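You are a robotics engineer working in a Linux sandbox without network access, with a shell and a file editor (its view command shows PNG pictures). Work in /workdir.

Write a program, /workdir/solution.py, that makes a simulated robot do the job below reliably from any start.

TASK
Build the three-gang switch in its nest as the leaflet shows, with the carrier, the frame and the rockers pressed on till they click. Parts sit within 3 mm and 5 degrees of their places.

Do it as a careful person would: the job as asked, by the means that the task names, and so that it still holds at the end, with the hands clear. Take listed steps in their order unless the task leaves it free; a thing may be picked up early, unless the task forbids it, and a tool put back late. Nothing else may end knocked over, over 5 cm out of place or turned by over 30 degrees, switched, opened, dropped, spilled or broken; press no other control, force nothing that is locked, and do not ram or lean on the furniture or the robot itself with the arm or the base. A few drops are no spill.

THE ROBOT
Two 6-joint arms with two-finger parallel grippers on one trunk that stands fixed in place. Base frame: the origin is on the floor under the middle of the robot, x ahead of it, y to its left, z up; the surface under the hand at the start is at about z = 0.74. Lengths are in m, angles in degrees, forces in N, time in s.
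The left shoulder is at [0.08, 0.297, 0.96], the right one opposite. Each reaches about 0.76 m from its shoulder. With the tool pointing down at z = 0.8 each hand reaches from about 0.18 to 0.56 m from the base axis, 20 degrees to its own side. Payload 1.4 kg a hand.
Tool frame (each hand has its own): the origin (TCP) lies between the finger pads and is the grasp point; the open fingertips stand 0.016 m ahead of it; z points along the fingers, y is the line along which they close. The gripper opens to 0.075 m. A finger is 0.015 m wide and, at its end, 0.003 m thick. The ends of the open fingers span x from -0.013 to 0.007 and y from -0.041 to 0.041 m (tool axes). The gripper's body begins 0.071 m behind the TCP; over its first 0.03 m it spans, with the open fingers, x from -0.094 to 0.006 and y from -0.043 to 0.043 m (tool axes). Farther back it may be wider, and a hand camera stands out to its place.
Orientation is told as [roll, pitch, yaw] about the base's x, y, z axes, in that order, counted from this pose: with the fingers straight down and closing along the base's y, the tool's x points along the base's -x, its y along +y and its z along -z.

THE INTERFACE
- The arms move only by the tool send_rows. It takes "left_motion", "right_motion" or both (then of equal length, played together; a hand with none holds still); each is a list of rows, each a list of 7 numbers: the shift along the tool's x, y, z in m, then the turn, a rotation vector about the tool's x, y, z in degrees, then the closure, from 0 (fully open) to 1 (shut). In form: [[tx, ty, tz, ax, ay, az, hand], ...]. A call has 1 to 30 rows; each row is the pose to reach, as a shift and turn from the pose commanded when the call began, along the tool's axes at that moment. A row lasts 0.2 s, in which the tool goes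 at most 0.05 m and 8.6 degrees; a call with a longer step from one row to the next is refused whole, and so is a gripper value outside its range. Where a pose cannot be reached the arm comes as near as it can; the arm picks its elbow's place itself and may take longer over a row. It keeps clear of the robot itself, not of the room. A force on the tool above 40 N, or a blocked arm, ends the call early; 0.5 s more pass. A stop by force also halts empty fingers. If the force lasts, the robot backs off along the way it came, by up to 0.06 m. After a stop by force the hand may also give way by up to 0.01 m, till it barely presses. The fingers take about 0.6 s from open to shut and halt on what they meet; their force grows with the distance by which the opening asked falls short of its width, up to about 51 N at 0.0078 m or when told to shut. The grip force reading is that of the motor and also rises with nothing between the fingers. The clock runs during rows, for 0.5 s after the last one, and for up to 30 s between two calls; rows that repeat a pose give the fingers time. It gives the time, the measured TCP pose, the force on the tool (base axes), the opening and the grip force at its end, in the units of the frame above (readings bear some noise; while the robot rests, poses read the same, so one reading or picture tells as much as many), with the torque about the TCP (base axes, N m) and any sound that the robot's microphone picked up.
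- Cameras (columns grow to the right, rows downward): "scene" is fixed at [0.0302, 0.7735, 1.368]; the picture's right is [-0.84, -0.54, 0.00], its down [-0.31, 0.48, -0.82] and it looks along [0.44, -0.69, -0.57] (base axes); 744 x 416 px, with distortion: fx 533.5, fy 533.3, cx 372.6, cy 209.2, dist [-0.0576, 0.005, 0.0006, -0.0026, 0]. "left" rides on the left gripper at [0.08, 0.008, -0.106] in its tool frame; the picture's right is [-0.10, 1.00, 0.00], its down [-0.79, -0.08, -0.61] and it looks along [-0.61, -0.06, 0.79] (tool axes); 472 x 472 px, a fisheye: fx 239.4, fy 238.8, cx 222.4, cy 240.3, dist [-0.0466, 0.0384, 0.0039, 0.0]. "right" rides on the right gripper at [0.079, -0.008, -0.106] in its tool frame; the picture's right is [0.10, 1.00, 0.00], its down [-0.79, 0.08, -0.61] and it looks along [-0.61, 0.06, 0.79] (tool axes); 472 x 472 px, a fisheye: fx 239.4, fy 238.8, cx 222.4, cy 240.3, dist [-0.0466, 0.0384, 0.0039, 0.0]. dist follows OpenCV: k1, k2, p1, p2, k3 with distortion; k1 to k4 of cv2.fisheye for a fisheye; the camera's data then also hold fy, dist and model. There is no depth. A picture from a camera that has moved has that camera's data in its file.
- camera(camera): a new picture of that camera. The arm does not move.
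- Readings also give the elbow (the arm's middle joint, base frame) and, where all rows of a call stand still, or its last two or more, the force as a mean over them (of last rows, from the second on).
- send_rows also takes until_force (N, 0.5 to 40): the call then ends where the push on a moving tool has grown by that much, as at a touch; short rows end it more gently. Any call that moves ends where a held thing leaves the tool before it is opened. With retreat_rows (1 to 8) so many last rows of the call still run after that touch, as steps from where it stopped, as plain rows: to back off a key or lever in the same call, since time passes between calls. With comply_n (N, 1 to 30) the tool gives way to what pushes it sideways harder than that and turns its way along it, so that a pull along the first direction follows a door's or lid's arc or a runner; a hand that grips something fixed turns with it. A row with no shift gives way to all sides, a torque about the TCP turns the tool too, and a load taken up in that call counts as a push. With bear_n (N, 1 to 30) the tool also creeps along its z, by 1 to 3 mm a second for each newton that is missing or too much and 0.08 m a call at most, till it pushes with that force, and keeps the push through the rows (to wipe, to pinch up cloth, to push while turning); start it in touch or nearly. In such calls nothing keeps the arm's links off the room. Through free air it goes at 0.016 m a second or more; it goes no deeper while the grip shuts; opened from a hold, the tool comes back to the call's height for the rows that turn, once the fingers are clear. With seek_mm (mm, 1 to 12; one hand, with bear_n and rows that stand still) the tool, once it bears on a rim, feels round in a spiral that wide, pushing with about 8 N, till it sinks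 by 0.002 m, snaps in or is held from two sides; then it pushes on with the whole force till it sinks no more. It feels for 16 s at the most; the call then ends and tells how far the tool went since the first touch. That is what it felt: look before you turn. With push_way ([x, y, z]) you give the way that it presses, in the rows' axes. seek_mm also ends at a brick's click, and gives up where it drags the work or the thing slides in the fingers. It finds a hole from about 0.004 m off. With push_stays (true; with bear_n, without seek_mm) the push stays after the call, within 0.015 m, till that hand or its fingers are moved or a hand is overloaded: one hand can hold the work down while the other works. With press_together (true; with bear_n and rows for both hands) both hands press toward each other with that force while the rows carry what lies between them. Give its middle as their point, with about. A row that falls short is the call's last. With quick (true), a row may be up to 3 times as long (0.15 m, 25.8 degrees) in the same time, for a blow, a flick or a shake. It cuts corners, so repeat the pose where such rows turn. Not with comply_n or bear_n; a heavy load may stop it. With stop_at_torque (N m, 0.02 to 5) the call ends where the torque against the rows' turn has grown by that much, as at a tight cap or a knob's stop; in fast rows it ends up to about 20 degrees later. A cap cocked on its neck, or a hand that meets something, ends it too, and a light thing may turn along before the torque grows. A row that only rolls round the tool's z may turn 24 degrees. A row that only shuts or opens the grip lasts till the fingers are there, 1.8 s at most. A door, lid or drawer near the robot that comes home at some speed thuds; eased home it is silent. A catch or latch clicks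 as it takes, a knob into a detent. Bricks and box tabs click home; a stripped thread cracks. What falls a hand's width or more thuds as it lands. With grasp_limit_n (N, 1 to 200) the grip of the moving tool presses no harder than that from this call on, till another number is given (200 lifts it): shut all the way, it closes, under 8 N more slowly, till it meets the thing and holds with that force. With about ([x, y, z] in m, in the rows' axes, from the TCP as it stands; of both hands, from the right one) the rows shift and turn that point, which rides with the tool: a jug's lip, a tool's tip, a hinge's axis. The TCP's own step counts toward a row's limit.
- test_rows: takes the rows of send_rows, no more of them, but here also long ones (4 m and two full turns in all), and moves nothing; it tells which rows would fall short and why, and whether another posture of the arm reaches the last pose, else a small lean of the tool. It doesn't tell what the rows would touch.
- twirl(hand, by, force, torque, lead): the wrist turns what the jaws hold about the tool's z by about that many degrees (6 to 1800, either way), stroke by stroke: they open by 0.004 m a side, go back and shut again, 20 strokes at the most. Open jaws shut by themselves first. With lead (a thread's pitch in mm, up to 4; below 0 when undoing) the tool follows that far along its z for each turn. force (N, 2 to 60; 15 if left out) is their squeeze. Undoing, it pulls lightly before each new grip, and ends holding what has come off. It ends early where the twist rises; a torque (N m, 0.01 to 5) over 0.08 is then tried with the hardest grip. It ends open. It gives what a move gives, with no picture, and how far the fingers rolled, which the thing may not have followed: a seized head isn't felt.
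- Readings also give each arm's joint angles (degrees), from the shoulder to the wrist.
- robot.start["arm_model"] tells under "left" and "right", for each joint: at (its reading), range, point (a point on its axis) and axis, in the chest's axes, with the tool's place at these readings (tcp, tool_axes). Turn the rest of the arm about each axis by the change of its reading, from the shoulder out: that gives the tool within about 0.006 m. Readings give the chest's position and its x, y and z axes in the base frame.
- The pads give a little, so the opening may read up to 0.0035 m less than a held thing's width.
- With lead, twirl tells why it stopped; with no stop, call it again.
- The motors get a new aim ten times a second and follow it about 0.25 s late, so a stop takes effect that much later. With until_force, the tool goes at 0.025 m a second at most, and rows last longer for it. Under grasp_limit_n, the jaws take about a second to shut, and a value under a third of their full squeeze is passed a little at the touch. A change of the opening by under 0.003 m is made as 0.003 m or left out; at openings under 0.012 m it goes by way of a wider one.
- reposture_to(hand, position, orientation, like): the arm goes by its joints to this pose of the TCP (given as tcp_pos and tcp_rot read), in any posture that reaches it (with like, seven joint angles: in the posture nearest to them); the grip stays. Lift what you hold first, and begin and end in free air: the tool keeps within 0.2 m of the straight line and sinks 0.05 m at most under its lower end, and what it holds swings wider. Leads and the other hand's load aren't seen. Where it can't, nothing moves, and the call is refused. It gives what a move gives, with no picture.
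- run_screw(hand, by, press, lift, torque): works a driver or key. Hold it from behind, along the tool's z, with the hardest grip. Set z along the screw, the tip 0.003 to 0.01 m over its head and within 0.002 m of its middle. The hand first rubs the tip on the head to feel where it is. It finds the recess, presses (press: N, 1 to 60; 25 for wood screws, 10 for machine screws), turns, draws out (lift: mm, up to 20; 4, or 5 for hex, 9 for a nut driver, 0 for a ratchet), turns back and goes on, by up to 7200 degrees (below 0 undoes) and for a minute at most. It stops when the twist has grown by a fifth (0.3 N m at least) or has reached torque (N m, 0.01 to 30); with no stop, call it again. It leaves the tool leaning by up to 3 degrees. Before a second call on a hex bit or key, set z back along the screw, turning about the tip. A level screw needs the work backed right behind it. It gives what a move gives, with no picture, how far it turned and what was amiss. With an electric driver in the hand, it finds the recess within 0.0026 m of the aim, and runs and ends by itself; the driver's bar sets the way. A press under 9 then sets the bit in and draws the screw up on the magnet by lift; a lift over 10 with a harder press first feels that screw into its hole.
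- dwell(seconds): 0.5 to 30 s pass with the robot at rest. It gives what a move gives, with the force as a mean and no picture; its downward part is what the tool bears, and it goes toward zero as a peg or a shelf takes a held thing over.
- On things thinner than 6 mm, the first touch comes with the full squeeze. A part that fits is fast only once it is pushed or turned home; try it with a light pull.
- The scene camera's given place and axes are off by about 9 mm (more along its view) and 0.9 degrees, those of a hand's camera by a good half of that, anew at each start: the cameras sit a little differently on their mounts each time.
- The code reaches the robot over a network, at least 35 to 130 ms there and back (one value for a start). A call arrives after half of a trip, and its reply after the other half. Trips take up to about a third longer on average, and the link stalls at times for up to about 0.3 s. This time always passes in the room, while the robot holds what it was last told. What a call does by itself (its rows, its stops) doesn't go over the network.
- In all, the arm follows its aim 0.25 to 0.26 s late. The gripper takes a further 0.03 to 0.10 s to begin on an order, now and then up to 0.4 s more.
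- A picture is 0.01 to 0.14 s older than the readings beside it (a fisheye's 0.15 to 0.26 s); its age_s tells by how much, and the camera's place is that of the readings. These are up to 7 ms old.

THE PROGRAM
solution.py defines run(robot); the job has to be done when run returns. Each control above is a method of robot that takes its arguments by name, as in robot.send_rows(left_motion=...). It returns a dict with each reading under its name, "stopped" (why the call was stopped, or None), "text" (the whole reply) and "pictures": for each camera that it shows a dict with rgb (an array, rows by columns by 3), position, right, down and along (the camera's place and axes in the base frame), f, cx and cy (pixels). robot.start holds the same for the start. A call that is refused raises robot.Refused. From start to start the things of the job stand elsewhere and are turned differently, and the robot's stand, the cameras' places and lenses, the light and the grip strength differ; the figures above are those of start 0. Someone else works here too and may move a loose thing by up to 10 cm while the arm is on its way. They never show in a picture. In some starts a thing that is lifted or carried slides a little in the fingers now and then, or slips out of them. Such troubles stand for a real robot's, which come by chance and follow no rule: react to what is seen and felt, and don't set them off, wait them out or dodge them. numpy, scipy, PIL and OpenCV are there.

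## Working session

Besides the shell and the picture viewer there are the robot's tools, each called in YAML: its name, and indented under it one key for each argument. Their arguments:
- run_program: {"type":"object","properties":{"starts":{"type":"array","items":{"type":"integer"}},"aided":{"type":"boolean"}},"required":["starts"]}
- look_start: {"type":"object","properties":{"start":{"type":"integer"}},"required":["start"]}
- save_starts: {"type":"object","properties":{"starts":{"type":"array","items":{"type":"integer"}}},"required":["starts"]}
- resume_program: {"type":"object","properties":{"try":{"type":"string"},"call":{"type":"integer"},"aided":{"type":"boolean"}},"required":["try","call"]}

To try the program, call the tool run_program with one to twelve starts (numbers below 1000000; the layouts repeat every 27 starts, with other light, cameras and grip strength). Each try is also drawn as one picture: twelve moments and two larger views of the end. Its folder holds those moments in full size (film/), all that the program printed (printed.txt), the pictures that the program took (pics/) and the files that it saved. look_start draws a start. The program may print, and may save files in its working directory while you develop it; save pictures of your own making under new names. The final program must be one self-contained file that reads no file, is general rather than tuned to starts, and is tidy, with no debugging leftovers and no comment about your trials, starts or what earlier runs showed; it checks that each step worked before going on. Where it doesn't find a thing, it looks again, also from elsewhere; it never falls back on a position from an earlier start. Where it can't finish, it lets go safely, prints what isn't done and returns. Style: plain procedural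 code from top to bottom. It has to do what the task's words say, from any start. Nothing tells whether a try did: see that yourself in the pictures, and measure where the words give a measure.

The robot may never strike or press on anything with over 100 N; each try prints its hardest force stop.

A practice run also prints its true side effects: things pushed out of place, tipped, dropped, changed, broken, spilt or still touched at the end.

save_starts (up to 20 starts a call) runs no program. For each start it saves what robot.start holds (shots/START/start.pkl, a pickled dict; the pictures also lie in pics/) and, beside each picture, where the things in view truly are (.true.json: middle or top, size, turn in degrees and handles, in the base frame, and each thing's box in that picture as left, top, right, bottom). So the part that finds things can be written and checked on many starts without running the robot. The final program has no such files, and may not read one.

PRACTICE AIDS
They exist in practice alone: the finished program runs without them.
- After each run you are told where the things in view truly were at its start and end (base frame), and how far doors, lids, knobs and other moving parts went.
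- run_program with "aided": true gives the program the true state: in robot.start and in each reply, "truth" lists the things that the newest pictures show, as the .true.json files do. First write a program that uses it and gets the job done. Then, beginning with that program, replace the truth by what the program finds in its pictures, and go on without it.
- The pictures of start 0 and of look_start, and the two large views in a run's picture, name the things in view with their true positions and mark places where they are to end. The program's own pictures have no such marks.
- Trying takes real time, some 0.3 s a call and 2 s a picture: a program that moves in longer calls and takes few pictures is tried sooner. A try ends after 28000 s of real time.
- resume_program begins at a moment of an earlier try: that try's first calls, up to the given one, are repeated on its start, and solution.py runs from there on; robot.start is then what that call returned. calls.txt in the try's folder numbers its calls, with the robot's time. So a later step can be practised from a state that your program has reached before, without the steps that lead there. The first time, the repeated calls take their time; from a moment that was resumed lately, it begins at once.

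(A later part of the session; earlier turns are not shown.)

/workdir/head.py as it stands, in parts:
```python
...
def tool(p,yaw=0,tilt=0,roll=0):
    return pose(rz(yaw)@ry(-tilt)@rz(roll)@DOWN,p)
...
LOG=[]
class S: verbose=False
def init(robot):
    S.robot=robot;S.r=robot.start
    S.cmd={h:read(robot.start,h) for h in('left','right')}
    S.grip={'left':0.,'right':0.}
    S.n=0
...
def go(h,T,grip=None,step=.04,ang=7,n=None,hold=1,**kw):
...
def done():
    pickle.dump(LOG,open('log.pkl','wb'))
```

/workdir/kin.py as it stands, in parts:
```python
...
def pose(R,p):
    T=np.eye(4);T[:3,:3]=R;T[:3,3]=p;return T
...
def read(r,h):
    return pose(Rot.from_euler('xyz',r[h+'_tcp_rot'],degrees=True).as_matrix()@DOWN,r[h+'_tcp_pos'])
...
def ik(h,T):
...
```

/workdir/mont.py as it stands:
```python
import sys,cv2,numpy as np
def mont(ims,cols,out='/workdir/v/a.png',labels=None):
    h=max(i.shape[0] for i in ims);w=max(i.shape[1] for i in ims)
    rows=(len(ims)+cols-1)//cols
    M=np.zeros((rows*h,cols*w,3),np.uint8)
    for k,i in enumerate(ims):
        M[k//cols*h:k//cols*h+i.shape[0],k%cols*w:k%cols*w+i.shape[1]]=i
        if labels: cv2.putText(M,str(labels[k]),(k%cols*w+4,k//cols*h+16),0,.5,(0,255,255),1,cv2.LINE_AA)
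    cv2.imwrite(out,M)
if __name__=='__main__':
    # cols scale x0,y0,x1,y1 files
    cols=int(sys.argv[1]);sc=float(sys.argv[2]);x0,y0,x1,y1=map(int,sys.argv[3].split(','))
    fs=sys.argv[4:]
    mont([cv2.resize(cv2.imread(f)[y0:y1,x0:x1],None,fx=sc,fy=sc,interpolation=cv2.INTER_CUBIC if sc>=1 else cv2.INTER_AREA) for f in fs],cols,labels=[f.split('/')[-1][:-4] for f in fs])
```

run_program:
  starts: [27,3]

```text
start 27: the program ran to its end; ended at 209 s after 187 calls; force stops 0; side effects: none; picture: runs/005_start27/film.png
truly, at the start (base frame, m): common bar middle [0.653, 0.076, 0.749], turned 15.0 degrees; neon lamp block middle [0.644, 0.028, 0.749], turned 40.0 degrees; screw terminal middle [0.6, 0.144, 0.749], turned -125.0 degrees; seesaw contact middle [0.326, 0.359, 0.749], turned -108.0 degrees; plunger toggle middle [0.542, -0.225, 0.753], turned -173.0 degrees; screw terminal middle [0.53, 0.501, 0.749], turned -2.0 degrees; seesaw contact middle [0.453, 0.32, 0.749], turned 1.0 degrees; plunger toggle middle [0.378, -0.369, 0.753], turned 17.0 degrees; screw terminal middle [0.635, 0.348, 0.749], turned -46.0 degrees; seesaw contact middle [0.545, 0.161, 0.749], turned 6.0 degrees; plunger toggle middle [0.685, -0.1, 0.753], turned 121.0 degrees; toggle carrier middle [0.367, 0.029, 0.749], turned -115.0 degrees; gold frame middle [0.41, -0.134, 0.744], turned 74.0 degrees; white rocker middle [0.36, -0.086, 0.746], turned 22.0 degrees; frame rest middle [0.508, -0.32, 0.747], turned -90.0 degrees; switch housing middle [0.518, 0.03, 0.757], turned -90.0 degrees
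truly, at the end (base frame, m): common bar middle [0.653, 0.076, 0.749], turned 15.0 degrees; neon lamp block middle [0.644, 0.028, 0.749], turned 40.0 degrees; screw terminal middle [0.6, 0.144, 0.749], turned -125.0 degrees; seesaw contact middle [0.326, 0.359, 0.749], turned -108.0 degrees; plunger toggle middle [0.542, -0.225, 0.753], turned -173.0 degrees; screw terminal middle [0.53, 0.501, 0.749], turned -2.0 degrees; seesaw contact middle [0.453, 0.32, 0.749], turned 1.0 degrees; plunger toggle middle [0.378, -0.369, 0.753], turned 17.0 degrees; screw terminal middle [0.635, 0.348, 0.749], turned -46.0 degrees; seesaw contact middle [0.545, 0.161, 0.749], turned 6.0 degrees; plunger toggle middle [0.685, -0.1, 0.753], turned 121.0 degrees; toggle carrier middle [0.367, 0.029, 0.749], turned -115.0 degrees; gold frame middle [0.41, -0.134, 0.744], turned 74.0 degrees; white rocker middle [0.677, -0.05, 0.746], turned -100.0 degrees; white rocker middle [0.612, -0.038, 0.746], turned -159.0 degrees; white rocker middle [0.36, -0.086, 0.746], turned 22.0 degrees

start 3: the program ran to its end; ended at 191 s after 187 calls; force stops 0; side effects: none; picture: runs/005_start3/film.png
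truly, at the start (base frame, m): common bar middle [0.637, 0.178, 0.749], turned 55.0 degrees; neon lamp block middle [0.401, 0.364, 0.749], turned -104.0 degrees; screw terminal middle [0.701, 0.189, 0.749], turned -71.0 degrees; seesaw contact middle [0.28, 0.157, 0.749], turned -72.0 degrees; plunger toggle middle [0.402, 0.053, 0.753], turned -6.0 degrees; screw terminal middle [0.588, 0.18, 0.749], turned -103.0 degrees; seesaw contact middle [0.29, 0.272, 0.749], turned 16.0 degrees; plunger toggle middle [0.398, 0.174, 0.753], turned -80.0 degrees; screw terminal middle [0.646, 0.113, 0.749], turned -33.0 degrees; seesaw contact middle [0.507, 0.266, 0.749], turned 78.0 degrees; plunger toggle middle [0.552, -0.019, 0.753], turned -6.0 degrees; toggle carrier middle [0.674, 0.531, 0.749], turned -62.0 degrees; gold frame middle [0.545, -0.348, 0.751], turned 162.0 degrees; white rocker middle [0.697, -0.122, 0.746], turned 105.0 degrees; white rocker middle [0.335, -0.108, 0.746], turned -124.0 degrees; white rocker middle [0.511, -0.364, 0.746], turned -160.0 degrees
truly, at the end (base frame, m): common bar middle [0.637, 0.178, 0.749], turned 55.0 degrees; neon lamp block middle [0.401, 0.364, 0.749], turned -104.0 degrees; screw terminal middle [0.701, 0.189, 0.749], turned -71.0 degrees; seesaw contact middle [0.28, 0.157, 0.749], turned -72.0 degrees; plunger toggle middle [0.402, 0.067, 0.747], turned -2.0 degrees; screw terminal middle [0.588, 0.18, 0.749], turned -103.0 degrees; seesaw contact middle [0.29, 0.272, 0.749], turned 16.0 degrees; plunger toggle middle [0.398, 0.174, 0.753], turned -80.0 degrees; screw terminal middle [0.646, 0.113, 0.749], turned -33.0 degrees; seesaw contact middle [0.507, 0.266, 0.749], turned 78.0 degrees; plunger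 toggle middle [0.407, -0.018, 0.747], turned -59.0 degrees; toggle carrier middle [0.674, 0.531, 0.749], turned -62.0 degrees; gold frame middle [0.545, -0.348, 0.751], turned 162.0 degrees; white rocker middle [0.697, -0.122, 0.746], turned 105.0 degrees; white rocker middle [0.335, -0.108, 0.746], turned -124.0 degrees; white rocker middle [0.511, -0.364, 0.746], turned -160.0 degrees
```

```bash
cd /workdir; ls runs
```

```text
002_start13
004_start0
005_start27
005_start3
```

```bash
cd /workdir; cat > an1.py <<'E'
import pickle,sys,numpy as np
from kin import *
np.set_printoptions(precision=2,suppress=True,linewidth=200)
L=pickle.load(open(sys.argv[1]+'/log.pkl','rb'))
g=[l for l in L if l[0] in('go','dwell')]
T0=g[0][2];q0=ik('left',T0)[0]
idx=[0,1,3,4,5,6]
for l in g[:89]:
    M=read(l[3],'left');qc=ik('left',l[2])[0];qm=ik('left',M)[0]
    print((l[2][:3,3]-T0[:3,3])*1000,(M[:3,3]-T0[:3,3])*1000,'qc',(qc-q0)[idx],'qc-qm',(qc-qm)[idx],l[3]['left_ft_force'])
E
python3 an1.py runs/005_start27 | cut -c1-170 | awk 'NR<=30 || NR>58'; python3 mont.py 8 .5 0,0,472,472 $(ls runs/005_start3/pics/*left.png runs/005_start3/pics/*right.png | grep -v 000_ | sort)
```

```text
[0. 0. 0.] [-2.2  0.7  2.9] qc [0. 0. 0. 0. 0. 0.] qc-qm [ 0.11  1.18 -1.52  0.74  0.54  0.15] [-2.8, 3.7, 0.4]
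[1. 0. 0.] [ 0.  -0.5  3.9] qc [-0.06  0.23 -0.41  0.18 -0.02 -0.06] qc-qm [ 0.07  1.05 -1.09  0.66  0.55  0.13] [-2.9, 2.8, 0.1]
[2. 0. 0.] [ 0.8 -0.5  3.8] qc [-0.12  0.45 -0.82  0.36 -0.04 -0.11] qc-qm [ 0.04  1.19 -1.38  0.89  0.48  0.03] [-3.9, 1.4, 0.1]
[3. 0. 0.] [ 2.4 -0.7  4. ] qc [-0.18  0.68 -1.24  0.54 -0.06 -0.17] qc-qm [ 0.05  1.04 -1.07  0.73  0.49  0.04] [-3.6, 1.3, -0.3]
[4. 0. 0.] [ 2.4 -0.7  4.1] qc [-0.23  0.91 -1.66  0.73 -0.08 -0.22] qc-qm [-0.    1.28 -1.48  0.9   0.47 -0.02] [-2.7, 1.8, -0.1]
[5. 0. 0.] [ 4.3 -1.2  3.9] qc [-0.29  1.14 -2.09  0.91 -0.09 -0.28] qc-qm [-0.01  0.99 -1.01  0.7   0.43 -0.11] [-3.3, 2.0, 0.2]
[6. 0. 0.] [ 4.4 -1.2  3.9] qc [-0.35  1.38 -2.52  1.1  -0.11 -0.33] qc-qm [-0.06  1.2  -1.4   0.87  0.42 -0.16] [-2.7, 1.8, -0.6]
[7. 0. 0.] [ 5.4 -0.3  3.7] qc [-0.41  1.61 -2.95  1.29 -0.13 -0.39] qc-qm [ 0.03  1.32 -1.66  1.02  0.45 -0.08] [-7.1, 2.9, 0.0]
[8. 0. 0.] [ 6.3 -1.4  3.8] qc [-0.46  1.85 -3.38  1.48 -0.15 -0.44] qc-qm [-0.09  1.3  -1.63  1.09  0.37 -0.19] [-3.4, 2.1, -0.1]
[9. 0. 0.] [ 7.4 -2.2  3.8] qc [-0.52  2.09 -3.82  1.68 -0.17 -0.5 ] qc-qm [-0.17  1.18 -1.4   0.98  0.35 -0.26] [-3.1, 2.4, -0.4]
[10.  0.  0.] [ 8.1 -1.9  2.8] qc [-0.58  2.33 -4.27  1.87 -0.19 -0.55] qc-qm [-0.14  1.14 -1.54  1.08  0.42 -0.15] [-5.3, 2.5, -0.5]
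[9. 0. 0.] [ 8.3 -2.4  3.7] qc [-0.52  2.09 -3.82  1.68 -0.17 -0.5 ] qc-qm [-0.12  0.83 -0.77  0.62  0.43 -0.13] [0.0, 0.8, 0.7]
[8. 0. 0.] [ 8.3 -2.3  3.5] qc [-0.46  1.85 -3.38  1.48 -0.15 -0.44] qc-qm [-0.05  0.59 -0.38  0.48  0.45 -0.06] [-1.2, 0.2, -0.4]
[7. 0. 0.] [ 7.4 -2.6  3.2] qc [-0.41  1.61 -2.95  1.29 -0.13 -0.39] qc-qm [-0.09  0.37 -0.03  0.22  0.41 -0.02] [3.5, -2.5, 0.4]
[6. 0. 0.] [ 5.7 -1.   0.6] qc [-0.35  1.38 -2.52  1.1  -0.11 -0.33] qc-qm [ 0.03  0.26 -0.37  0.37  0.45  0.06] [4.4, -1.8, 0.1]
[5. 0. 0.] [ 5.1 -0.7 -0.3] qc [-0.29  1.14 -2.09  0.91 -0.09 -0.28] qc-qm [ 0.07 -0.09  0.1   0.03  0.43  0.07] [2.4, -0.8, 0.4]
[4. 0. 0.] [ 2.1  0.6 -4.5] qc [-0.23  0.91 -1.66  0.73 -0.08 -0.22] qc-qm [ 0.09 -0.29 -0.43  0.24  0.44  0.12] [2.2, -0.8, 0.0]
[3. 0. 0.] [ 0.9  1.  -5.4] qc [-0.18  0.68 -1.24  0.54 -0.06 -0.17] qc-qm [ 0.14 -0.45 -0.32  0.11  0.56  0.25] [2.8, -2.2, 0.0]
[2. 0. 0.] [-0.1  1.3 -7. ] qc [-0.12  0.45 -0.82  0.36 -0.04 -0.11] qc-qm [ 0.15 -0.65 -0.31  0.18  0.5   0.24] [4.8, -1.8, -0.4]
[1. 0. 0.] [-0.8  1.3 -7. ] qc [-0.06  0.23 -0.41  0.18 -0.02 -0.06] qc-qm [ 0.16 -0.62 -0.39  0.32  0.47  0.26] [3.9, -3.0, -0.3]
[0. 0. 0.] [-1.   1.1 -7.1] qc [0. 0. 0. 0. 0. 0.] qc-qm [ 0.2  -0.93  0.17 -0.01  0.54  0.38] [3.1, -1.8, -0.6]
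[-1.  0.  0.] [-2.2  1.1 -6.5] qc [ 0.06 -0.22  0.41 -0.18  0.02  0.06] qc-qm [ 0.18 -0.75 -0.05  0.12  0.51  0.37] [4.0, -2.1, -0.7]
[-2.  0.  0.] [-3.5  1.3 -6.2] qc [ 0.12 -0.45  0.81 -0.35  0.04  0.11] qc-qm [ 0.19 -0.73  0.01 -0.05  0.54  0.37] [2.9, -1.0, -0.5]
[-3.  0.  0.] [-5.1  2.2 -6.9] qc [ 0.18 -0.67  1.21 -0.53  0.06  0.17] qc-qm [ 0.25 -0.53 -0.53  0.29  0.56  0.43] [-1.2, 1.5, -1.0]
[-4.  0.  0.] [-5.6  2.  -6.5] qc [ 0.24 -0.89  1.61 -0.7   0.08  0.23] qc-qm [ 0.26 -0.64 -0.24  0.11  0.57  0.44] [3.9, -1.8, -0.7]
[-5.  0.  0.] [-6.8  2.  -7.2] qc [ 0.3  -1.11  2.01 -0.87  0.1   0.28] qc-qm [ 0.25 -0.64 -0.39  0.28  0.56  0.43] [4.6, -3.3, -0.8]
[-6.  0.  0.] [-7.2  2.4 -7.2] qc [ 0.36 -1.32  2.4  -1.04  0.11  0.34] qc-qm [ 0.34 -0.82 -0.06  0.04  0.62  0.5 ] [5.0, -2.3, -0.4]
[-4.  0.  0.] [-7.3  2.5 -7.5] qc [ 0.24 -0.89  1.61 -0.7   0.08  0.23] qc-qm [ 0.22 -0.37 -0.95  0.46  0.59  0.39] [-2.4, 1.5, -0.8]
[-2.  0.  0.] [-4.8  0.9 -3.8] qc [ 0.12 -0.45  0.81 -0.35  0.04  0.11] qc-qm [ 0.09  0.12 -1.05  0.6   0.57  0.33] [-5.0, 3.0, -0.7]
[0. 0. 0.] [-1.3 -1.   0.4] qc [0. 0. 0. 0. 0. 0.] qc-qm [-0.02  0.47 -0.8   0.61  0.5   0.2 ] [-3.0, 1.8, 0.1]
[0. 0. 0.] [ 1.8 -2.5  2.5] qc [0. 0. 0. 0. 0. 0.] qc-qm [ 0.04 -0.03  0.57 -0.02  0.58  0.1 ] [2.0, -1.4, 0.6]
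[0. 0. 1.] [ 1.7 -2.5  2.4] qc [ 0.   -0.06 -0.12  0.18  0.    0.  ] qc-qm [ 0.03 -0.08  0.41  0.19  0.54 -0.01] [1.8, 0.0, 1.3]
[0. 0. 2.] [ 1.7 -2.2  2.3] qc [ 0.   -0.12 -0.24  0.36  0.    0.  ] qc-qm [ 0.06 -0.11  0.2   0.42  0.55  0.02] [1.7, -1.5, 0.5]
[0. 0. 3.] [ 0.9 -2.3  2. ] qc [ 0.   -0.18 -0.36  0.55  0.    0.  ] qc-qm [-0.01 -0.15 -0.    0.55  0.5   0.03] [3.0, -1.9, -0.4]
[0. 0. 4.] [ 0.6 -1.9  1.8] qc [ 0.   -0.24 -0.49  0.73  0.    0.  ] qc-qm [ 0.02 -0.2  -0.18  0.68  0.54  0.06] [0.9, -0.8, -1.1]
[0. 0. 5.] [ 0.5 -1.9  1.8] qc [ 0.   -0.3  -0.61  0.92  0.    0.  ] qc-qm [ 0.02 -0.24 -0.34  0.88  0.54  0.05] [0.9, 0.2, -0.3]
[0. 0. 6.] [-0.4 -1.5  1.5] qc [ 0.   -0.36 -0.74  1.1   0.    0.  ] qc-qm [ 0.01 -0.4  -0.31  0.68  0.54  0.  ] [-1.2, -0.6, -0.3]
[0. 0. 7.] [-1.  -1.   1.4] qc [ 0.   -0.42 -0.87  1.29  0.    0.  ] qc-qm [ 0.   -0.4  -0.55  0.79  0.48 -0.01] [-2.5, 0.3, -0.9]
[0. 0. 8.] [-1.7 -1.   2.1] qc [ 0.   -0.48 -0.99  1.47  0.    0.  ] qc-qm [-0.02 -0.35 -0.7   0.8   0.53  0.04] [-0.6, 0.6, -0.5]
[0. 0. 9.] [-1.9 -0.6  2. ] qc [ 0.   -0.53 -1.12  1.66  0.    0.  ] qc-qm [-0.01 -0.45 -0.75  0.83  0.47  0.04] [-0.6, 0.7, -1.3]
[ 0.  0. 10.] [-2.1 -0.5  2.1] qc [ 0.   -0.59 -1.26  1.85  0.    0.  ] qc-qm [-0.   -0.54 -0.78  0.86  0.51  0.04] [0.1, -0.2, -1.6]
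[0. 0. 9.] [-2.  -0.5  2.2] qc [ 0.   -0.53 -1.12  1.66  0.    0.  ] qc-qm [ 0.   -0.5  -0.59  0.63  0.51  0.04] [1.2, 0.1, -0.2]
[0. 0. 8.] [-2.  -0.5  2.1] qc [ 0.   -0.48 -0.99  1.47  0.    0.  ] qc-qm [ 0.   -0.45 -0.48  0.46  0.51  0.04] [0.8, -1.1, -1.0]
[0. 0. 7.] [-1.9 -0.5  2.1] qc [ 0.   -0.42 -0.87  1.29  0.    0.  ] qc-qm [ 0.01 -0.42 -0.31  0.26  0.51  0.05] [1.2, -0.3, 0.0]
[0. 0. 6.] [-1.6 -0.7  2. ] qc [ 0.   -0.36 -0.74  1.1   0.    0.  ] qc-qm [-0.01 -0.36 -0.22  0.21  0.48  0.05] [2.1, -1.1, 0.7]
[0. 0. 5.] [-1.5 -1.2  2. ] qc [ 0.   -0.3  -0.61  0.92  0.    0.  ] qc-qm [-0.03 -0.25 -0.19  0.2   0.53  0.04] [1.7, -1.4, -0.2]
[0. 0. 4.] [-0.9 -1.3  1.8] qc [ 0.   -0.24 -0.49  0.73  0.    0.  ] qc-qm [-0.02 -0.26 -0.01  0.11  0.47 -0.04] [1.4, -1.2, -0.3]
[0. 0. 3.] [-0.8 -0.9  1.5] qc [ 0.   -0.18 -0.36  0.55  0.    0.  ] qc-qm [ 0.03 -0.19  0.02  0.01  0.48  0.01] [-4.1, 2.2, 0.3]
[0. 0. 2.] [-0.4 -1.5  1.9] qc [ 0.   -0.12 -0.24  0.36  0.    0.  ] qc-qm [ 0.01 -0.13  0.24 -0.13  0.54  0.  ] [2.3, -0.9, 0.9]
[0. 0. 1.] [ 0.1 -1.9  2.1] qc [ 0.   -0.06 -0.12  0.18  0.    0.  ] qc-qm [-0.03 -0.03  0.29 -0.1   0.46 -0.01] [3.7, -2.3, 0.1]
[0. 0. 0.] [ 0.2 -1.5  1.9] qc [0. 0. 0. 0. 0. 0.] qc-qm [ 0.03 -0.05  0.53 -0.41  0.52  0.04] [1.0, -1.1, 0.7]
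[ 0.  0. -1.] [ 0.2 -1.7  1.2] qc [ 0.    0.06  0.12 -0.18  0.    0.  ] qc-qm [-0.    0.05  0.41 -0.29  0.47  0.02] [-0.8, 0.2, 1.3]
[ 0.  0. -2.] [ 0.5 -1.8  0.4] qc [ 0.    0.13  0.24 -0.36  0.    0.  ] qc-qm [ 0.03  0.12  0.31 -0.13  0.54  0.06] [1.0, 0.0, 1.1]
[ 0.  0. -3.] [ 0.7 -2.   0.4] qc [ 0.    0.19  0.35 -0.54  0.    0.  ] qc-qm [ 0.01  0.21  0.36 -0.18  0.5   0.05] [1.4, -0.2, 0.5]
[ 0.  0. -4.] [ 0.7 -1.8 -0.6] qc [ 0.    0.26  0.47 -0.72  0.    0.  ] qc-qm [ 0.03  0.24  0.31 -0.16  0.51  0.07] [1.9, -1.3, 1.4]
[ 0.  0. -5.] [ 0.8 -2.  -0.9] qc [ 0.    0.32  0.58 -0.9   0.    0.  ] qc-qm [ 0.01  0.24  0.48 -0.32  0.51  0.06] [-0.2, -0.6, 1.2]
[ 0.  0. -6.] [ 0.7 -1.7 -2.3] qc [ 0.    0.39  0.69 -1.08  0.    0.  ] qc-qm [ 0.02  0.37  0.12 -0.02  0.44 -0.02] [2.4, -0.6, 0.3]
[ 0.  0. -4.] [ 0.8 -1.5 -2.2] qc [ 0.    0.26  0.47 -0.72  0.    0.  ] qc-qm [0.06 0.15 0.1  0.14 0.49 0.01] [0.3, -0.3, 0.2]
[ 0.  0. -2.] [-0.1 -1.3 -2.5] qc [ 0.    0.13  0.24 -0.36  0.    0.  ] qc-qm [ 0.02 -0.   -0.13  0.3   0.48  0.04] [-1.3, 1.9, 0.0]
[0. 0. 0.] [-1.  -1.2 -2.4] qc [0. 0. 0. 0. 0. 0.] qc-qm [-0.01 -0.01 -0.55  0.63  0.5  -0.  ] [-1.7, 1.5, 0.2]
[0. 0. 0.] [-0.9 -1.3 -2.2] qc [0. 0. 0. 0. 0. 0.] qc-qm [-0.01 -0.03 -0.46  0.56  0.5  -0.  ] [-2.1, 0.1, -0.9]
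```

View /workdir/v/a.png

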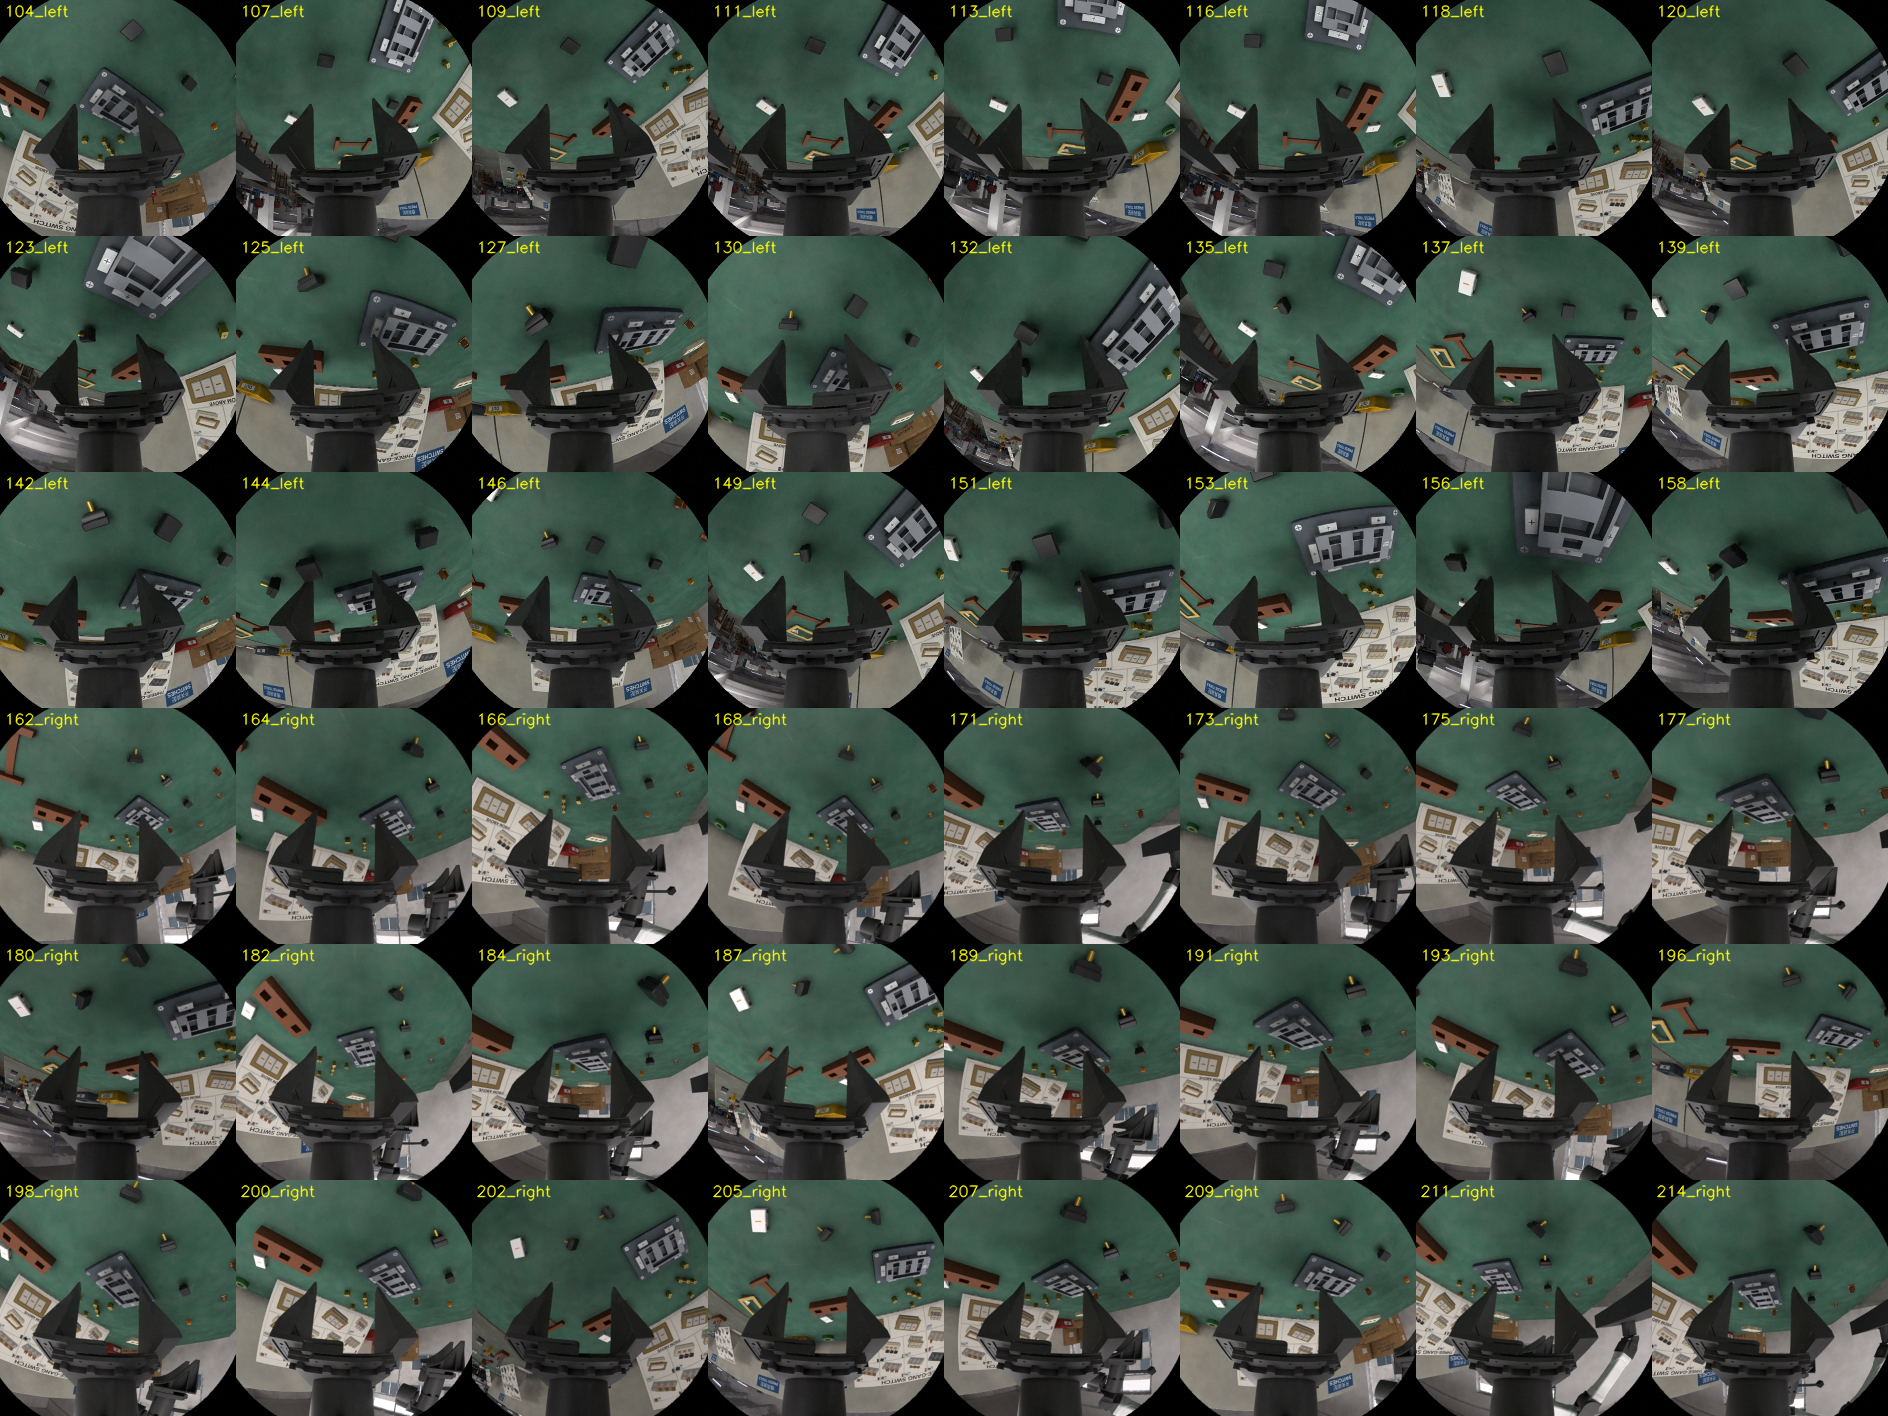

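```bash
cd /workdir; cat > an2.py <<'E'
import pickle,sys,numpy as np
from kin import *
np.set_printoptions(precision=3,suppress=True,linewidth=200)
L=pickle.load(open('runs/005_start3/log.pkl','rb'))
prev=None;n=0
for l in L:
    if l[0]=='go':
        M=read(l[3],l[1])
        if n in (7,8,9,10,22,23,24) and prev is not None:
            for name,pt in(('cam',[.08,.008,-.106]),('tipA',[0,.038,.016]),('tipB',[0,-.038,.016])):
                best=[]
                for tg in([.552,-.019,.766],[.402,.053,.766],[.407,-.018,.755]):
                    D=np.linalg.inv(prev)@M;rv=Rot.from_matrix(D[:3,:3]).as_rotvec()
                    P=np.array([(prev@pose(Rot.from_rotvec(rv*t).as_matrix(),D[:3,3]*t)@[*pt,1])[:3] for t in np.linspace(0,1,50)])
                    k=np.argmin(np.linalg.norm(P-tg,axis=1));best.append(P[k]-tg)
                print(n,name,best)
        prev=M
    if l[0]=='pic': n+=1
E
python3 an2.py; python3 an1.py runs/005_start27 | cut -c1-150 | awk 'NR>30 && NR<=58'
```

```text
7 cam [array([-0.191,  0.077,  0.114]), array([-0.041,  0.005,  0.114]), array([-0.046,  0.076,  0.125])]
7 tipA [array([-0.106,  0.052, -0.006]), array([ 0.026, -0.032,  0.008]), array([0.017, 0.037, 0.021])]
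7 tipB [array([-0.138, -0.016,  0.004]), array([-0.   , -0.088,  0.008]), array([ 0.005, -0.017,  0.016])]
8 cam [array([-0.08 ,  0.157,  0.067]), array([0.009, 0.059, 0.092]), array([-0.012,  0.123,  0.109])]
8 tipA [array([-0.027,  0.062, -0.03 ]), array([ 0.022, -0.034,  0.01 ]), array([0.017, 0.037, 0.021])]
8 tipB [array([-0.081,  0.025, -0.01 ]), array([ 0.025, -0.064,  0.002]), array([0.004, 0.001, 0.018])]
9 cam [array([-0.124,  0.04 ,  0.104]), array([0.024, 0.018, 0.095]), array([0.021, 0.039, 0.115])]
9 tipA [array([-0.02 ,  0.064, -0.033]), array([0.122, 0.016, 0.   ]), array([ 0.125,  0.063, -0.022])]
9 tipB [array([-0.009,  0.014,  0.005]), array([ 0.069, -0.047, -0.01 ]), array([0.064, 0.024, 0.001])]
10 cam [array([-0.125,  0.039,  0.102]), array([-0.012, -0.049,  0.061]), array([-0.017,  0.022,  0.072])]
10 tipA [array([-0.028,  0.088,  0.   ]), array([ 0.102,  0.013, -0.011]), array([ 0.097,  0.084, -0.   ])]
10 tipB [array([-0.009,  0.014,  0.005]), array([ 0.113, -0.061, -0.026]), array([ 0.108,  0.01 , -0.015])]
22 cam [array([-0.068,  0.156,  0.067]), array([0.018, 0.021, 0.105]), array([0.013, 0.092, 0.116])]
22 tipA [array([-0.042,  0.043, -0.026]), array([ 0.108, -0.029, -0.026]), array([ 0.103,  0.042, -0.015])]
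22 tipB [array([-0.053,  0.028, -0.009]), array([ 0.034, -0.037, -0.011]), array([ 0.029,  0.034, -0.   ])]
23 cam [array([-0.068,  0.156,  0.067]), array([-0.01 ,  0.095,  0.068]), array([-0.048,  0.159,  0.08 ])]
23 tipA [array([-0.042,  0.043, -0.026]), array([ 0.061,  0.031, -0.021]), array([ 0.09 ,  0.063, -0.013])]
23 tipB [array([-0.116,  0.035, -0.011]), array([ 0.022, -0.031, -0.003]), array([0.019, 0.034, 0.004])]
24 cam [array([-0.193,  0.16 ,  0.069]), array([-0.043,  0.088,  0.069]), array([-0.048,  0.159,  0.08 ])]
24 tipA [array([-0.089,  0.103, -0.021]), array([ 0.061,  0.031, -0.021]), array([ 0.056,  0.102, -0.01 ])]
24 tipB [array([-0.128,  0.041, -0.003]), array([ 0.018, -0.004,  0.01 ]), array([0.017, 0.04 , 0.008])]
24 cam [array([-0.18 , -0.064,  0.175]), array([-0.042, -0.043,  0.196]), array([-0.038, -0.047,  0.191])]
24 tipA [array([-0.101,  0.025,  0.092]), array([ 0.044, -0.002,  0.096]), array([0.044, 0.024, 0.103])]
24 tipB [array([-0.065, -0.025,  0.083]), array([0.053, 0.006, 0.091]), array([0.067, 0.015, 0.097])]
[0. 1. 0.] [-0.9 -0.2  0.7] qc [-0.1  -0.14  0.25 -0.12 -0.03 -0.1 ] qc-qm [-0.02  0.37 -0.54  0.44  0.47  0.1 ] [-0.9, 1.6, 0.7]
[0. 2. 0.] [-0.7  0.1  0.8] qc [-0.2  -0.27  0.49 -0.25 -0.07 -0.19] qc-qm [-0.08  0.24 -0.28  0.3   0.45  0.05] [-0.5, -0.2, 0.6]
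[0. 3. 0.] [-0.2  0.8  0.9] qc [-0.3  -0.4   0.74 -0.37 -0.1  -0.29] qc-qm [-0.09  0.09  0.02  0.14  0.41 -0.05] [1.0, -1.7, 0.1]
[0. 4. 0.] [-0.2  0.8  0.8] qc [-0.4  -0.53  0.98 -0.49 -0.13 -0.39] qc-qm [-0.19 -0.05  0.25  0.04  0.38 -0.15] [1.5, -1.1, 0.5]
[0. 5. 0.] [-0.1  1.1  0.9] qc [-0.51 -0.67  1.22 -0.61 -0.16 -0.48] qc-qm [-0.25 -0.16  0.47 -0.08  0.36 -0.21] [0.5, -1.2, -0.7]
[0. 6. 0.] [-1.4  2.4 -0.6] qc [-0.61 -0.8   1.46 -0.73 -0.2  -0.58] qc-qm [-0.31 -0.16  0.15  0.01  0.31 -0.29] [3.2, -2.5, -1.1]
[0. 7. 0.] [-2.1  3.8 -3. ] qc [-0.71 -0.93  1.69 -0.85 -0.23 -0.68] qc-qm [-0.3  -0.43  0.14 -0.02  0.31 -0.32] [0.3, -0.5, -0.6]
[0. 8. 0.] [-1.7  4.8 -3. ] qc [-0.81 -1.06  1.93 -0.96 -0.26 -0.77] qc-qm [-0.29 -0.42  0.1   0.1   0.28 -0.3 ] [4.5, -3.0, 0.4]
[0. 9. 0.] [-2.   7.3 -4.7] qc [-0.92 -1.18  2.16 -1.08 -0.3  -0.87] qc-qm [-0.18 -0.63  0.13 -0.05  0.26 -0.14] [2.4, -1.5, -0.2]
[ 0. 10.  0.] [-2.8  8.2 -5.7] qc [-1.02 -1.31  2.39 -1.19 -0.33 -0.97] qc-qm [-0.23 -0.63 -0.08  0.07  0.27 -0.19] [3.7, -2.4, -0.6]
[0. 9. 0.] [-3.   8.1 -6. ] qc [-0.92 -1.18  2.16 -1.08 -0.3  -0.87] qc-qm [-0.18 -0.53 -0.34  0.19  0.19 -0.15] [-0.8, -0.7, -1.6]
[0. 8. 0.] [-2.9  8.1 -5.8] qc [-0.81 -1.06  1.93 -0.96 -0.26 -0.77] qc-qm [-0.07 -0.41 -0.51  0.25  0.23 -0.05] [0.7, -0.1, -1.1]
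[0. 7. 0.] [-4.   6.3 -6. ] qc [-0.71 -0.93  1.69 -0.85 -0.23 -0.68] qc-qm [-0.21 -0.28 -0.8   0.42  0.25  0.01] [-1.5, 1.8, -1.3]
[0. 6. 0.] [-3.5  7.1 -5.7] qc [-0.61 -0.8   1.46 -0.73 -0.2  -0.58] qc-qm [ 0.03 -0.1  -1.05  0.54  0.39  0.15] [-0.7, 0.7, -1.6]
[0. 5. 0.] [-2.6  5.8 -4. ] qc [-0.51 -0.67  1.22 -0.61 -0.16 -0.48] qc-qm [ 0.03 -0.02 -0.83  0.44  0.36  0.26] [-0.2, 0.9, -1.5]
[0. 4. 0.] [-2.3  5.3 -3.5] qc [-0.4  -0.53  0.98 -0.49 -0.13 -0.39] qc-qm [ 0.12  0.14 -1.03  0.61  0.45  0.36] [-2.0, 0.7, -0.3]
[0. 3. 0.] [-0.7  4.  -1.6] qc [-0.3  -0.4   0.74 -0.37 -0.1  -0.29] qc-qm [ 0.18  0.21 -0.75  0.6   0.47  0.45] [-2.4, 2.0, -1.3]
[0. 2. 0.] [-0.6  3.3 -1. ] qc [-0.2  -0.27  0.49 -0.25 -0.07 -0.19] qc-qm [ 0.2   0.36 -0.9   0.68  0.41  0.39] [-1.8, 0.6, -0.8]
[0. 1. 0.] [-0.4  3.  -0.3] qc [-0.1  -0.14  0.25 -0.12 -0.03 -0.1 ] qc-qm [ 0.28  0.46 -0.91  0.61  0.44  0.47] [-2.4, 2.7, -0.6]
[0. 0. 0.] [0.4 2.6 0.9] qc [0. 0. 0. 0. 0. 0.] qc-qm [ 0.4   0.67 -1.06  0.77  0.51  0.6 ] [-2.8, 2.4, -0.4]
[ 0. -1.  0.] [0.5 1.2 1.6] qc [ 0.1   0.14 -0.25  0.12  0.03  0.1 ] qc-qm [ 0.38  0.77 -1.11  0.84  0.57  0.61] [-4.2, 2.5, -0.1]
[ 0. -2.  0.] [ 0.8 -0.6  2.9] qc [ 0.2   0.27 -0.5   0.25  0.06  0.19] qc-qm [ 0.34  0.82 -0.91  0.72  0.61  0.58] [-3.4, 1.8, -0.1]
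[ 0. -3.  0.] [ 0.1 -1.4  2.5] qc [ 0.3   0.41 -0.75  0.38  0.1   0.29] qc-qm [ 0.32  0.98 -1.3   0.95  0.61  0.56] [-2.6, 2.5, -0.6]
[ 0. -4.  0.] [ 1.7 -2.5  3.4] qc [ 0.4   0.55 -1.01  0.5   0.13  0.38] qc-qm [ 0.39  0.77 -0.71  0.69  0.6   0.64] [-4.0, 3.2, 0.1]
[ 0. -5.  0.] [ 1.7 -3.7  3.1] qc [ 0.5   0.69 -1.26  0.63  0.16  0.48] qc-qm [ 0.4   0.76 -0.78  0.79  0.69  0.65] [-2.4, 2.9, -0.4]
[ 0. -6.  0.] [ 1.2 -5.2  3.1] qc [ 0.6   0.83 -1.52  0.76  0.19  0.57] qc-qm [ 0.31  0.8  -0.86  0.81  0.63  0.48] [-2.6, 2.1, -0.3]
[ 0. -4.  0.] [ 1.5 -4.8  3.3] qc [ 0.4   0.55 -1.01  0.5   0.13  0.38] qc-qm [ 0.17  0.52 -0.29  0.51  0.58  0.34] [-0.9, -0.1, 0.5]
[ 0. -2.  0.] [ 1.2 -3.6  2.3] qc [ 0.2   0.27 -0.5   0.25  0.06  0.19] qc-qm [0.1  0.22 0.06 0.26 0.63 0.25] [-3.0, 1.9, 0.3]
```

```bash
cd /workdir; cat > an2.py <<'E'
import pickle,sys,numpy as np
from kin import *
np.set_printoptions(precision=1,suppress=True,linewidth=200)
L=pickle.load(open(sys.argv[1]+'/log.pkl','rb'))
g=[l for l in L if l[0]=='go'][88:]
for l in g[:32]:
    M=read(l[3],l[1]);T=l[2]
    extra=[x for x in l[3]['text'].split('\n') if not x.startswith(('left_','right_','chest','time','left joints','right joints'))]
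    print(l[1],T[:3,3]*1000,(M[:3,3]-T[:3,3])*1000,Rot.from_matrix(M[:3,:3]@T[:3,:3].T).as_rotvec(degrees=True),ik(l[1],T)[0],'%.3f'%ik(l[1],T)[1],l[3]['stopped'],extra)
E
python3 an2.py runs/005_start3
```

```text
left [491.7  83.6 814.4] [ 1.1 -1.2  3.7] [ 0.2 -0.6 -0.7] [22.6 57.1  0.  57.3 63.2 92.  65.9] 0.479 None []
left [425.5  28.7 845.9] [ 0.8  1.2 -4.8] [0.6 0.5 0.5] [ 38.2  43.6   0.   74.1  51.9  86.1 -33.8] 0.446 None []
left [446.8 -29.4 885.5] [-15.8  47.7 -37. ] [  7.7  15.4 -79.2] [ 45.1  53.9   0.   47.6  70.9 118.2  75.3] 0.494 None ['left hand out of reach, approached as far as the arm can: row 4 (row 4: the arm would meet the other arm; short by 0.002 m and 3.0 degrees)']
left [458.4 -39.1 864.6] [-38.6  46.4 -29.7] [  8.5  13.8 -78.6] [ 42.7  48.1   0.   63.3  49.2 109.   54.2] 0.469 None []
left [535.8  75.1 866. ] [-80.8 -79.8 -48.4] [ 14.5  12.6 -35.9] [ 21.8  46.3   0.   67.4  40.7  73.5 -21.5] 0.461 None ['left hand out of reach, approached as far as the arm can: row 3 (row 3: joint 4 at its end (1 is at the shoulder); short by 0.005 m and 2.0 degrees)']
left [502.1  69.2 872.6] [-47.6 -73.7 -39.7] [  0.2   5.4 -46.2] [26.8 56.9  0.  43.9 67.6 86.2 -5.2] 0.498 None ['left hand out of reach, approached as far as the arm can: row 2 (row 2: joint 4 at its end (1 is at the shoulder); short by 0.007 m and 5.0 degrees)']
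left [490.8  62.1 829.5] [-60.7 -61.1 -48.4] [  0.7   7.2 -46.6] [26.  49.5  0.  67.9 49.4 92.3 46.6] 0.460 None []
left [437.9 -11.1 856.2] [-41.5   7.7 -59.9] [  1.3  16.4 -16.9] [40.9 40.   0.  79.5 36.9 96.6  9.4] 0.434 None ['left hand out of reach, approached as far as the arm can: row 4 (row 4: the arm would meet the other arm; short by 0.008 m and 4.0 degrees)']
left [540.6  55.2 860.2] [ -37.6  -23.7 -101.1] [  1.8  18.6 -16.9] [ 24.2  49.    0.   64.1  39.9  77.4 -14.3] 0.467 None []
left [553.6  63.6 867.2] [-23.7 -31.5 -82.8] [  0.6  15.2 -18. ] [ 27.1  50.7   0.   59.   47.6 107.   56.3] 0.477 None []
left [508.4  40.1 803.2] [ -4.6 -14.8 -41.5] [  0.4   6.5 -16. ] [ 35.8  63.9   0.   47.8  60.3 119.9  56.6] 0.494 None []
left [486.7  43.1 838.4] [-32.5  -9.  -67.5] [  0.9  14.9 -18.1] [27.4 56.   0.  53.7 66.1 93.8 75.9] 0.485 None []
left [533.9  20.7 827.3] [-100.9   29.6  -63.8] [ 10.3  29.9 -11.1] [ 32.3  54.7   0.   60.8  38.4  92.6 -13.4] 0.473 None []
left [476.2   5.6 897.4] [-31.5  -7.3 -69.3] [  1.3  16.4 -17.5] [ 31.7  44.1   0.   63.4  50.1  73.4 -21.9] 0.469 None []
left [432.8 -12.7 899.2] [-27.5   6.3 -60. ] [  0.8  16.2 -17.8] [ 41.4  33.2   0.   81.5  41.8 106.1  55.1] 0.429 None []
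left [486.2  64.  864.3] [-21.3 -10.5 -67.7] [  0.9  16.  -17.2] [28.7 33.   0.  91.4 25.2 94.8 22.4] 0.402 None []
left [520.2  32.4 842.3] [-37.1 -17.9 -73. ] [  0.3  15.4 -17.9] [ 32.6  56.8   0.   51.7  58.8 111.4  70.8] 0.488 None []
left [460.3  85.2 826.4] [-21.6  -5.5 -66.3] [  0.4  16.4 -17.3] [ 35.3  35.9   0.   95.7  27.3 118.9  40.7] 0.390 None []
left [449.   33.  877.8] [-22.1   2.3 -57.7] [  1.1  15.7 -17.9] [ 37.1  38.5   0.   76.1  54.  111.7  77.5] 0.442 None []
left [471.9   2.5 871.7] [-35.2  -3.1 -61.2] [  0.7  15.7 -17.3] [36.  47.1  0.  62.9 49.3 89.8 -2.5] 0.469 None []
left [477.9  49.3 832.9] [-33.1  -8.3 -65. ] [  0.4  16.2 -17.9] [29.6 39.7  0.  86.  30.  93.5 29.6] 0.417 None []
left [550.9  77.3 871.5] [-45.4 -30.6 -98.7] [ -1.3  17.5 -19.6] [ 26.3  59.5   0.   40.   62.3 103.9  31.5] 0.503 None ["left hand out of reach, approached as far as the arm can: row 3 (row 3: the arm can't take that pose from this posture; short by 0.02 m and 3.0 degrees)"]
left [530.4  25.3 822.6] [-55.5   0.1 -60.4] [  2.7  14.7 -15.9] [ 28.8  56.7   0.   57.2  44.8  76.1 -37. ] 0.480 None []
left [480.8  73.2 838.4] [-40.1 -14.2 -69.9] [ -2.3  14.6 -20.2] [ 27.8  31.7   0.  101.3  13.2  92.2  14.4] 0.373 None []
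left [330. 300. 950.] [ 71.2  26.5 -53.1] [ -2.   15.6 -18.9] [ -0.    9.4   0.  101.1  69.4  90.   -0. ] 0.373 None []
right [468.7 -29.2 865. ] [-1.7 -1.7  2.9] [-0.1 -0.2 -0.2] [30.6 42.9  0.  72.2 44.4 81.6  1.1] 0.451 None []
right [526.4 -19.4 820. ] [0.5 1.4 3.7] [ 0.2 -0.6 -0.3] [ 28.6  59.7   0.   52.   47.2  79.1 -11.3] 0.488 None []
right [508.4  66.6 893.3] [ 1.5 -1.   4.3] [ 0.3 -0.4 -0.5] [ 36.3  58.7   0.   39.6  52.   75.2 -17.8] 0.503 None []
right [466.7   1.4 879.3] [-1.3 -1.2 -7.6] [-0.7  0.9  0.2] [37.3 45.6  0.  64.  49.1 91.8 -2.1] 0.467 None []
right [461.7  10.3 816.8] [0.8 2.6 2.7] [-0.1 -0.3 -0.4] [ 32.3  42.2   0.   89.   19.   65.9 -30.6] 0.409 None []
right [484.5  49.5 886.3] [1.6 0.5 5.2] [ 0.7 -0.5  0.2] [38.3 53.7  0.  48.8 51.9 89.  10.4] 0.492 None []
right [439.9  37.4 881.9] [-1.7  0.3 -5.2] [-1.   0.7 -0.4] [ 37.1  32.    0.   92.5  17.6  73.4 -10.2] 0.399 None []
```

```bash
cd /workdir; cat >> head.py <<'E'
def fk(h,q):
    s=1 if h=='left' else -1
    q=np.radians(q);a=-s*q[0]
    e=np.array([np.cos(a),np.sin(a),0]);n=np.array([-e[1],e[0],0]);up=np.array([0,0,1.])
    b=q[1]+q[3]-np.radians(13.76);pit=np.pi-q[1]-q[3]-q[4];side=s*(q[5]-np.pi/2)
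    dn=e*np.sin(pit)-up*np.cos(pit);ax=e*np.cos(pit)+up*np.sin(pit)
    W=np.array([.06,.3*s,.96])+e*(.02+.264*np.sin(q[1])+.2522*np.sin(b))+up*(.264*np.cos(q[1])+.2522*np.cos(b))+.074*dn
    z=dn*np.cos(side)+n*np.sin(side);y0=np.cross(z,-ax);r=-s*q[6]
    x=-ax*np.cos(r)+y0*np.sin(r);y=np.cross(z,x)
    return pose(np.column_stack([x,y,z]),W+.0437*x+.1665*z)
def play(h,Ts,grip=None,**kw):
    I=np.linalg.inv(S.cmd[h]);g=S.grip[h] if grip is None else grip
    rows=[]
    for T in Ts:
        D=I@T;rows.append([*map(float,D[:3,3]),*map(float,Rot.from_matrix(D[:3,:3]).as_rotvec(degrees=True)),g])
    r=S.robot.send_rows(**{h+'_motion':rows},**kw)
    S.cmd[h]=Ts[-1].copy();S.grip[h]=g;S.r=r
    if 'out of reach' in r['text'] or r['stopped']:
        print('SHORT',r['text'].split('\n')[-3:],r['stopped']);S.cmd[h]=read(r,h)
    return r
E
python3 - <<'E'
from head import *
for h in('left','right'):
    T=tool([.5,.05,.83],-20,20);print(np.abs(fk(h,ik(h,T)[0])-T).max(),ik(h,T))
E
cat > solution.py <<'E'
import sys;sys.path.insert(0,'/workdir')
from head import *
def run(robot):
    init(robot)
    rng=np.random.default_rng(1)
    go('right',tool([.28,-.42,.95],0,0))
    h='left'
    DB=np.array([.35,.85,0,-.8,.5,.3,.45])
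    for rep in range(10):
      for var,(A,N,per,sg) in enumerate([(2,12,1,1),(3,20,1,1),(2,24,2,1),(1.4,24,1,1),(2,12,1,-1),(3,20,1,-1),(2,24,2,-1),(4,12,1,-1)]):
        T=tool(np.array([.50,.05,.85])+rng.uniform(-.015,.015,3),-15+rng.uniform(-3,3),20+rng.uniform(-3,3))
        q=ik(h,T)[0]
        db=DB*np.array([1,1,0,sg,sg,1,1])
        Ts=[T,T]+[fk(h,q+db*A*(1-k/N)*(-1)**(k//per)) for k in range(N)]+[T]
        D=np.linalg.inv(S.cmd[h])@T
        if np.linalg.norm(D[:3,3])>.04: go(h,T)
        r=play(h,Ts)
        LOG.append((var,T,read(r,h),r[h+'_ft_force']))
    done()
E
```

```text
3.3306690738754696e-16 (array([29.91403422, 49.45501849,  0.        , 68.19634335, 42.62409769,
       93.37585738,  9.32697856]), np.float64(0.45907360111049317))
0.01272517607105872 (array([ 39.90104596,  77.63197021,   0.        ,  13.76      ,
        78.26375177, 107.21165376,  58.33137687]), np.float64(0.533181634630202))
```

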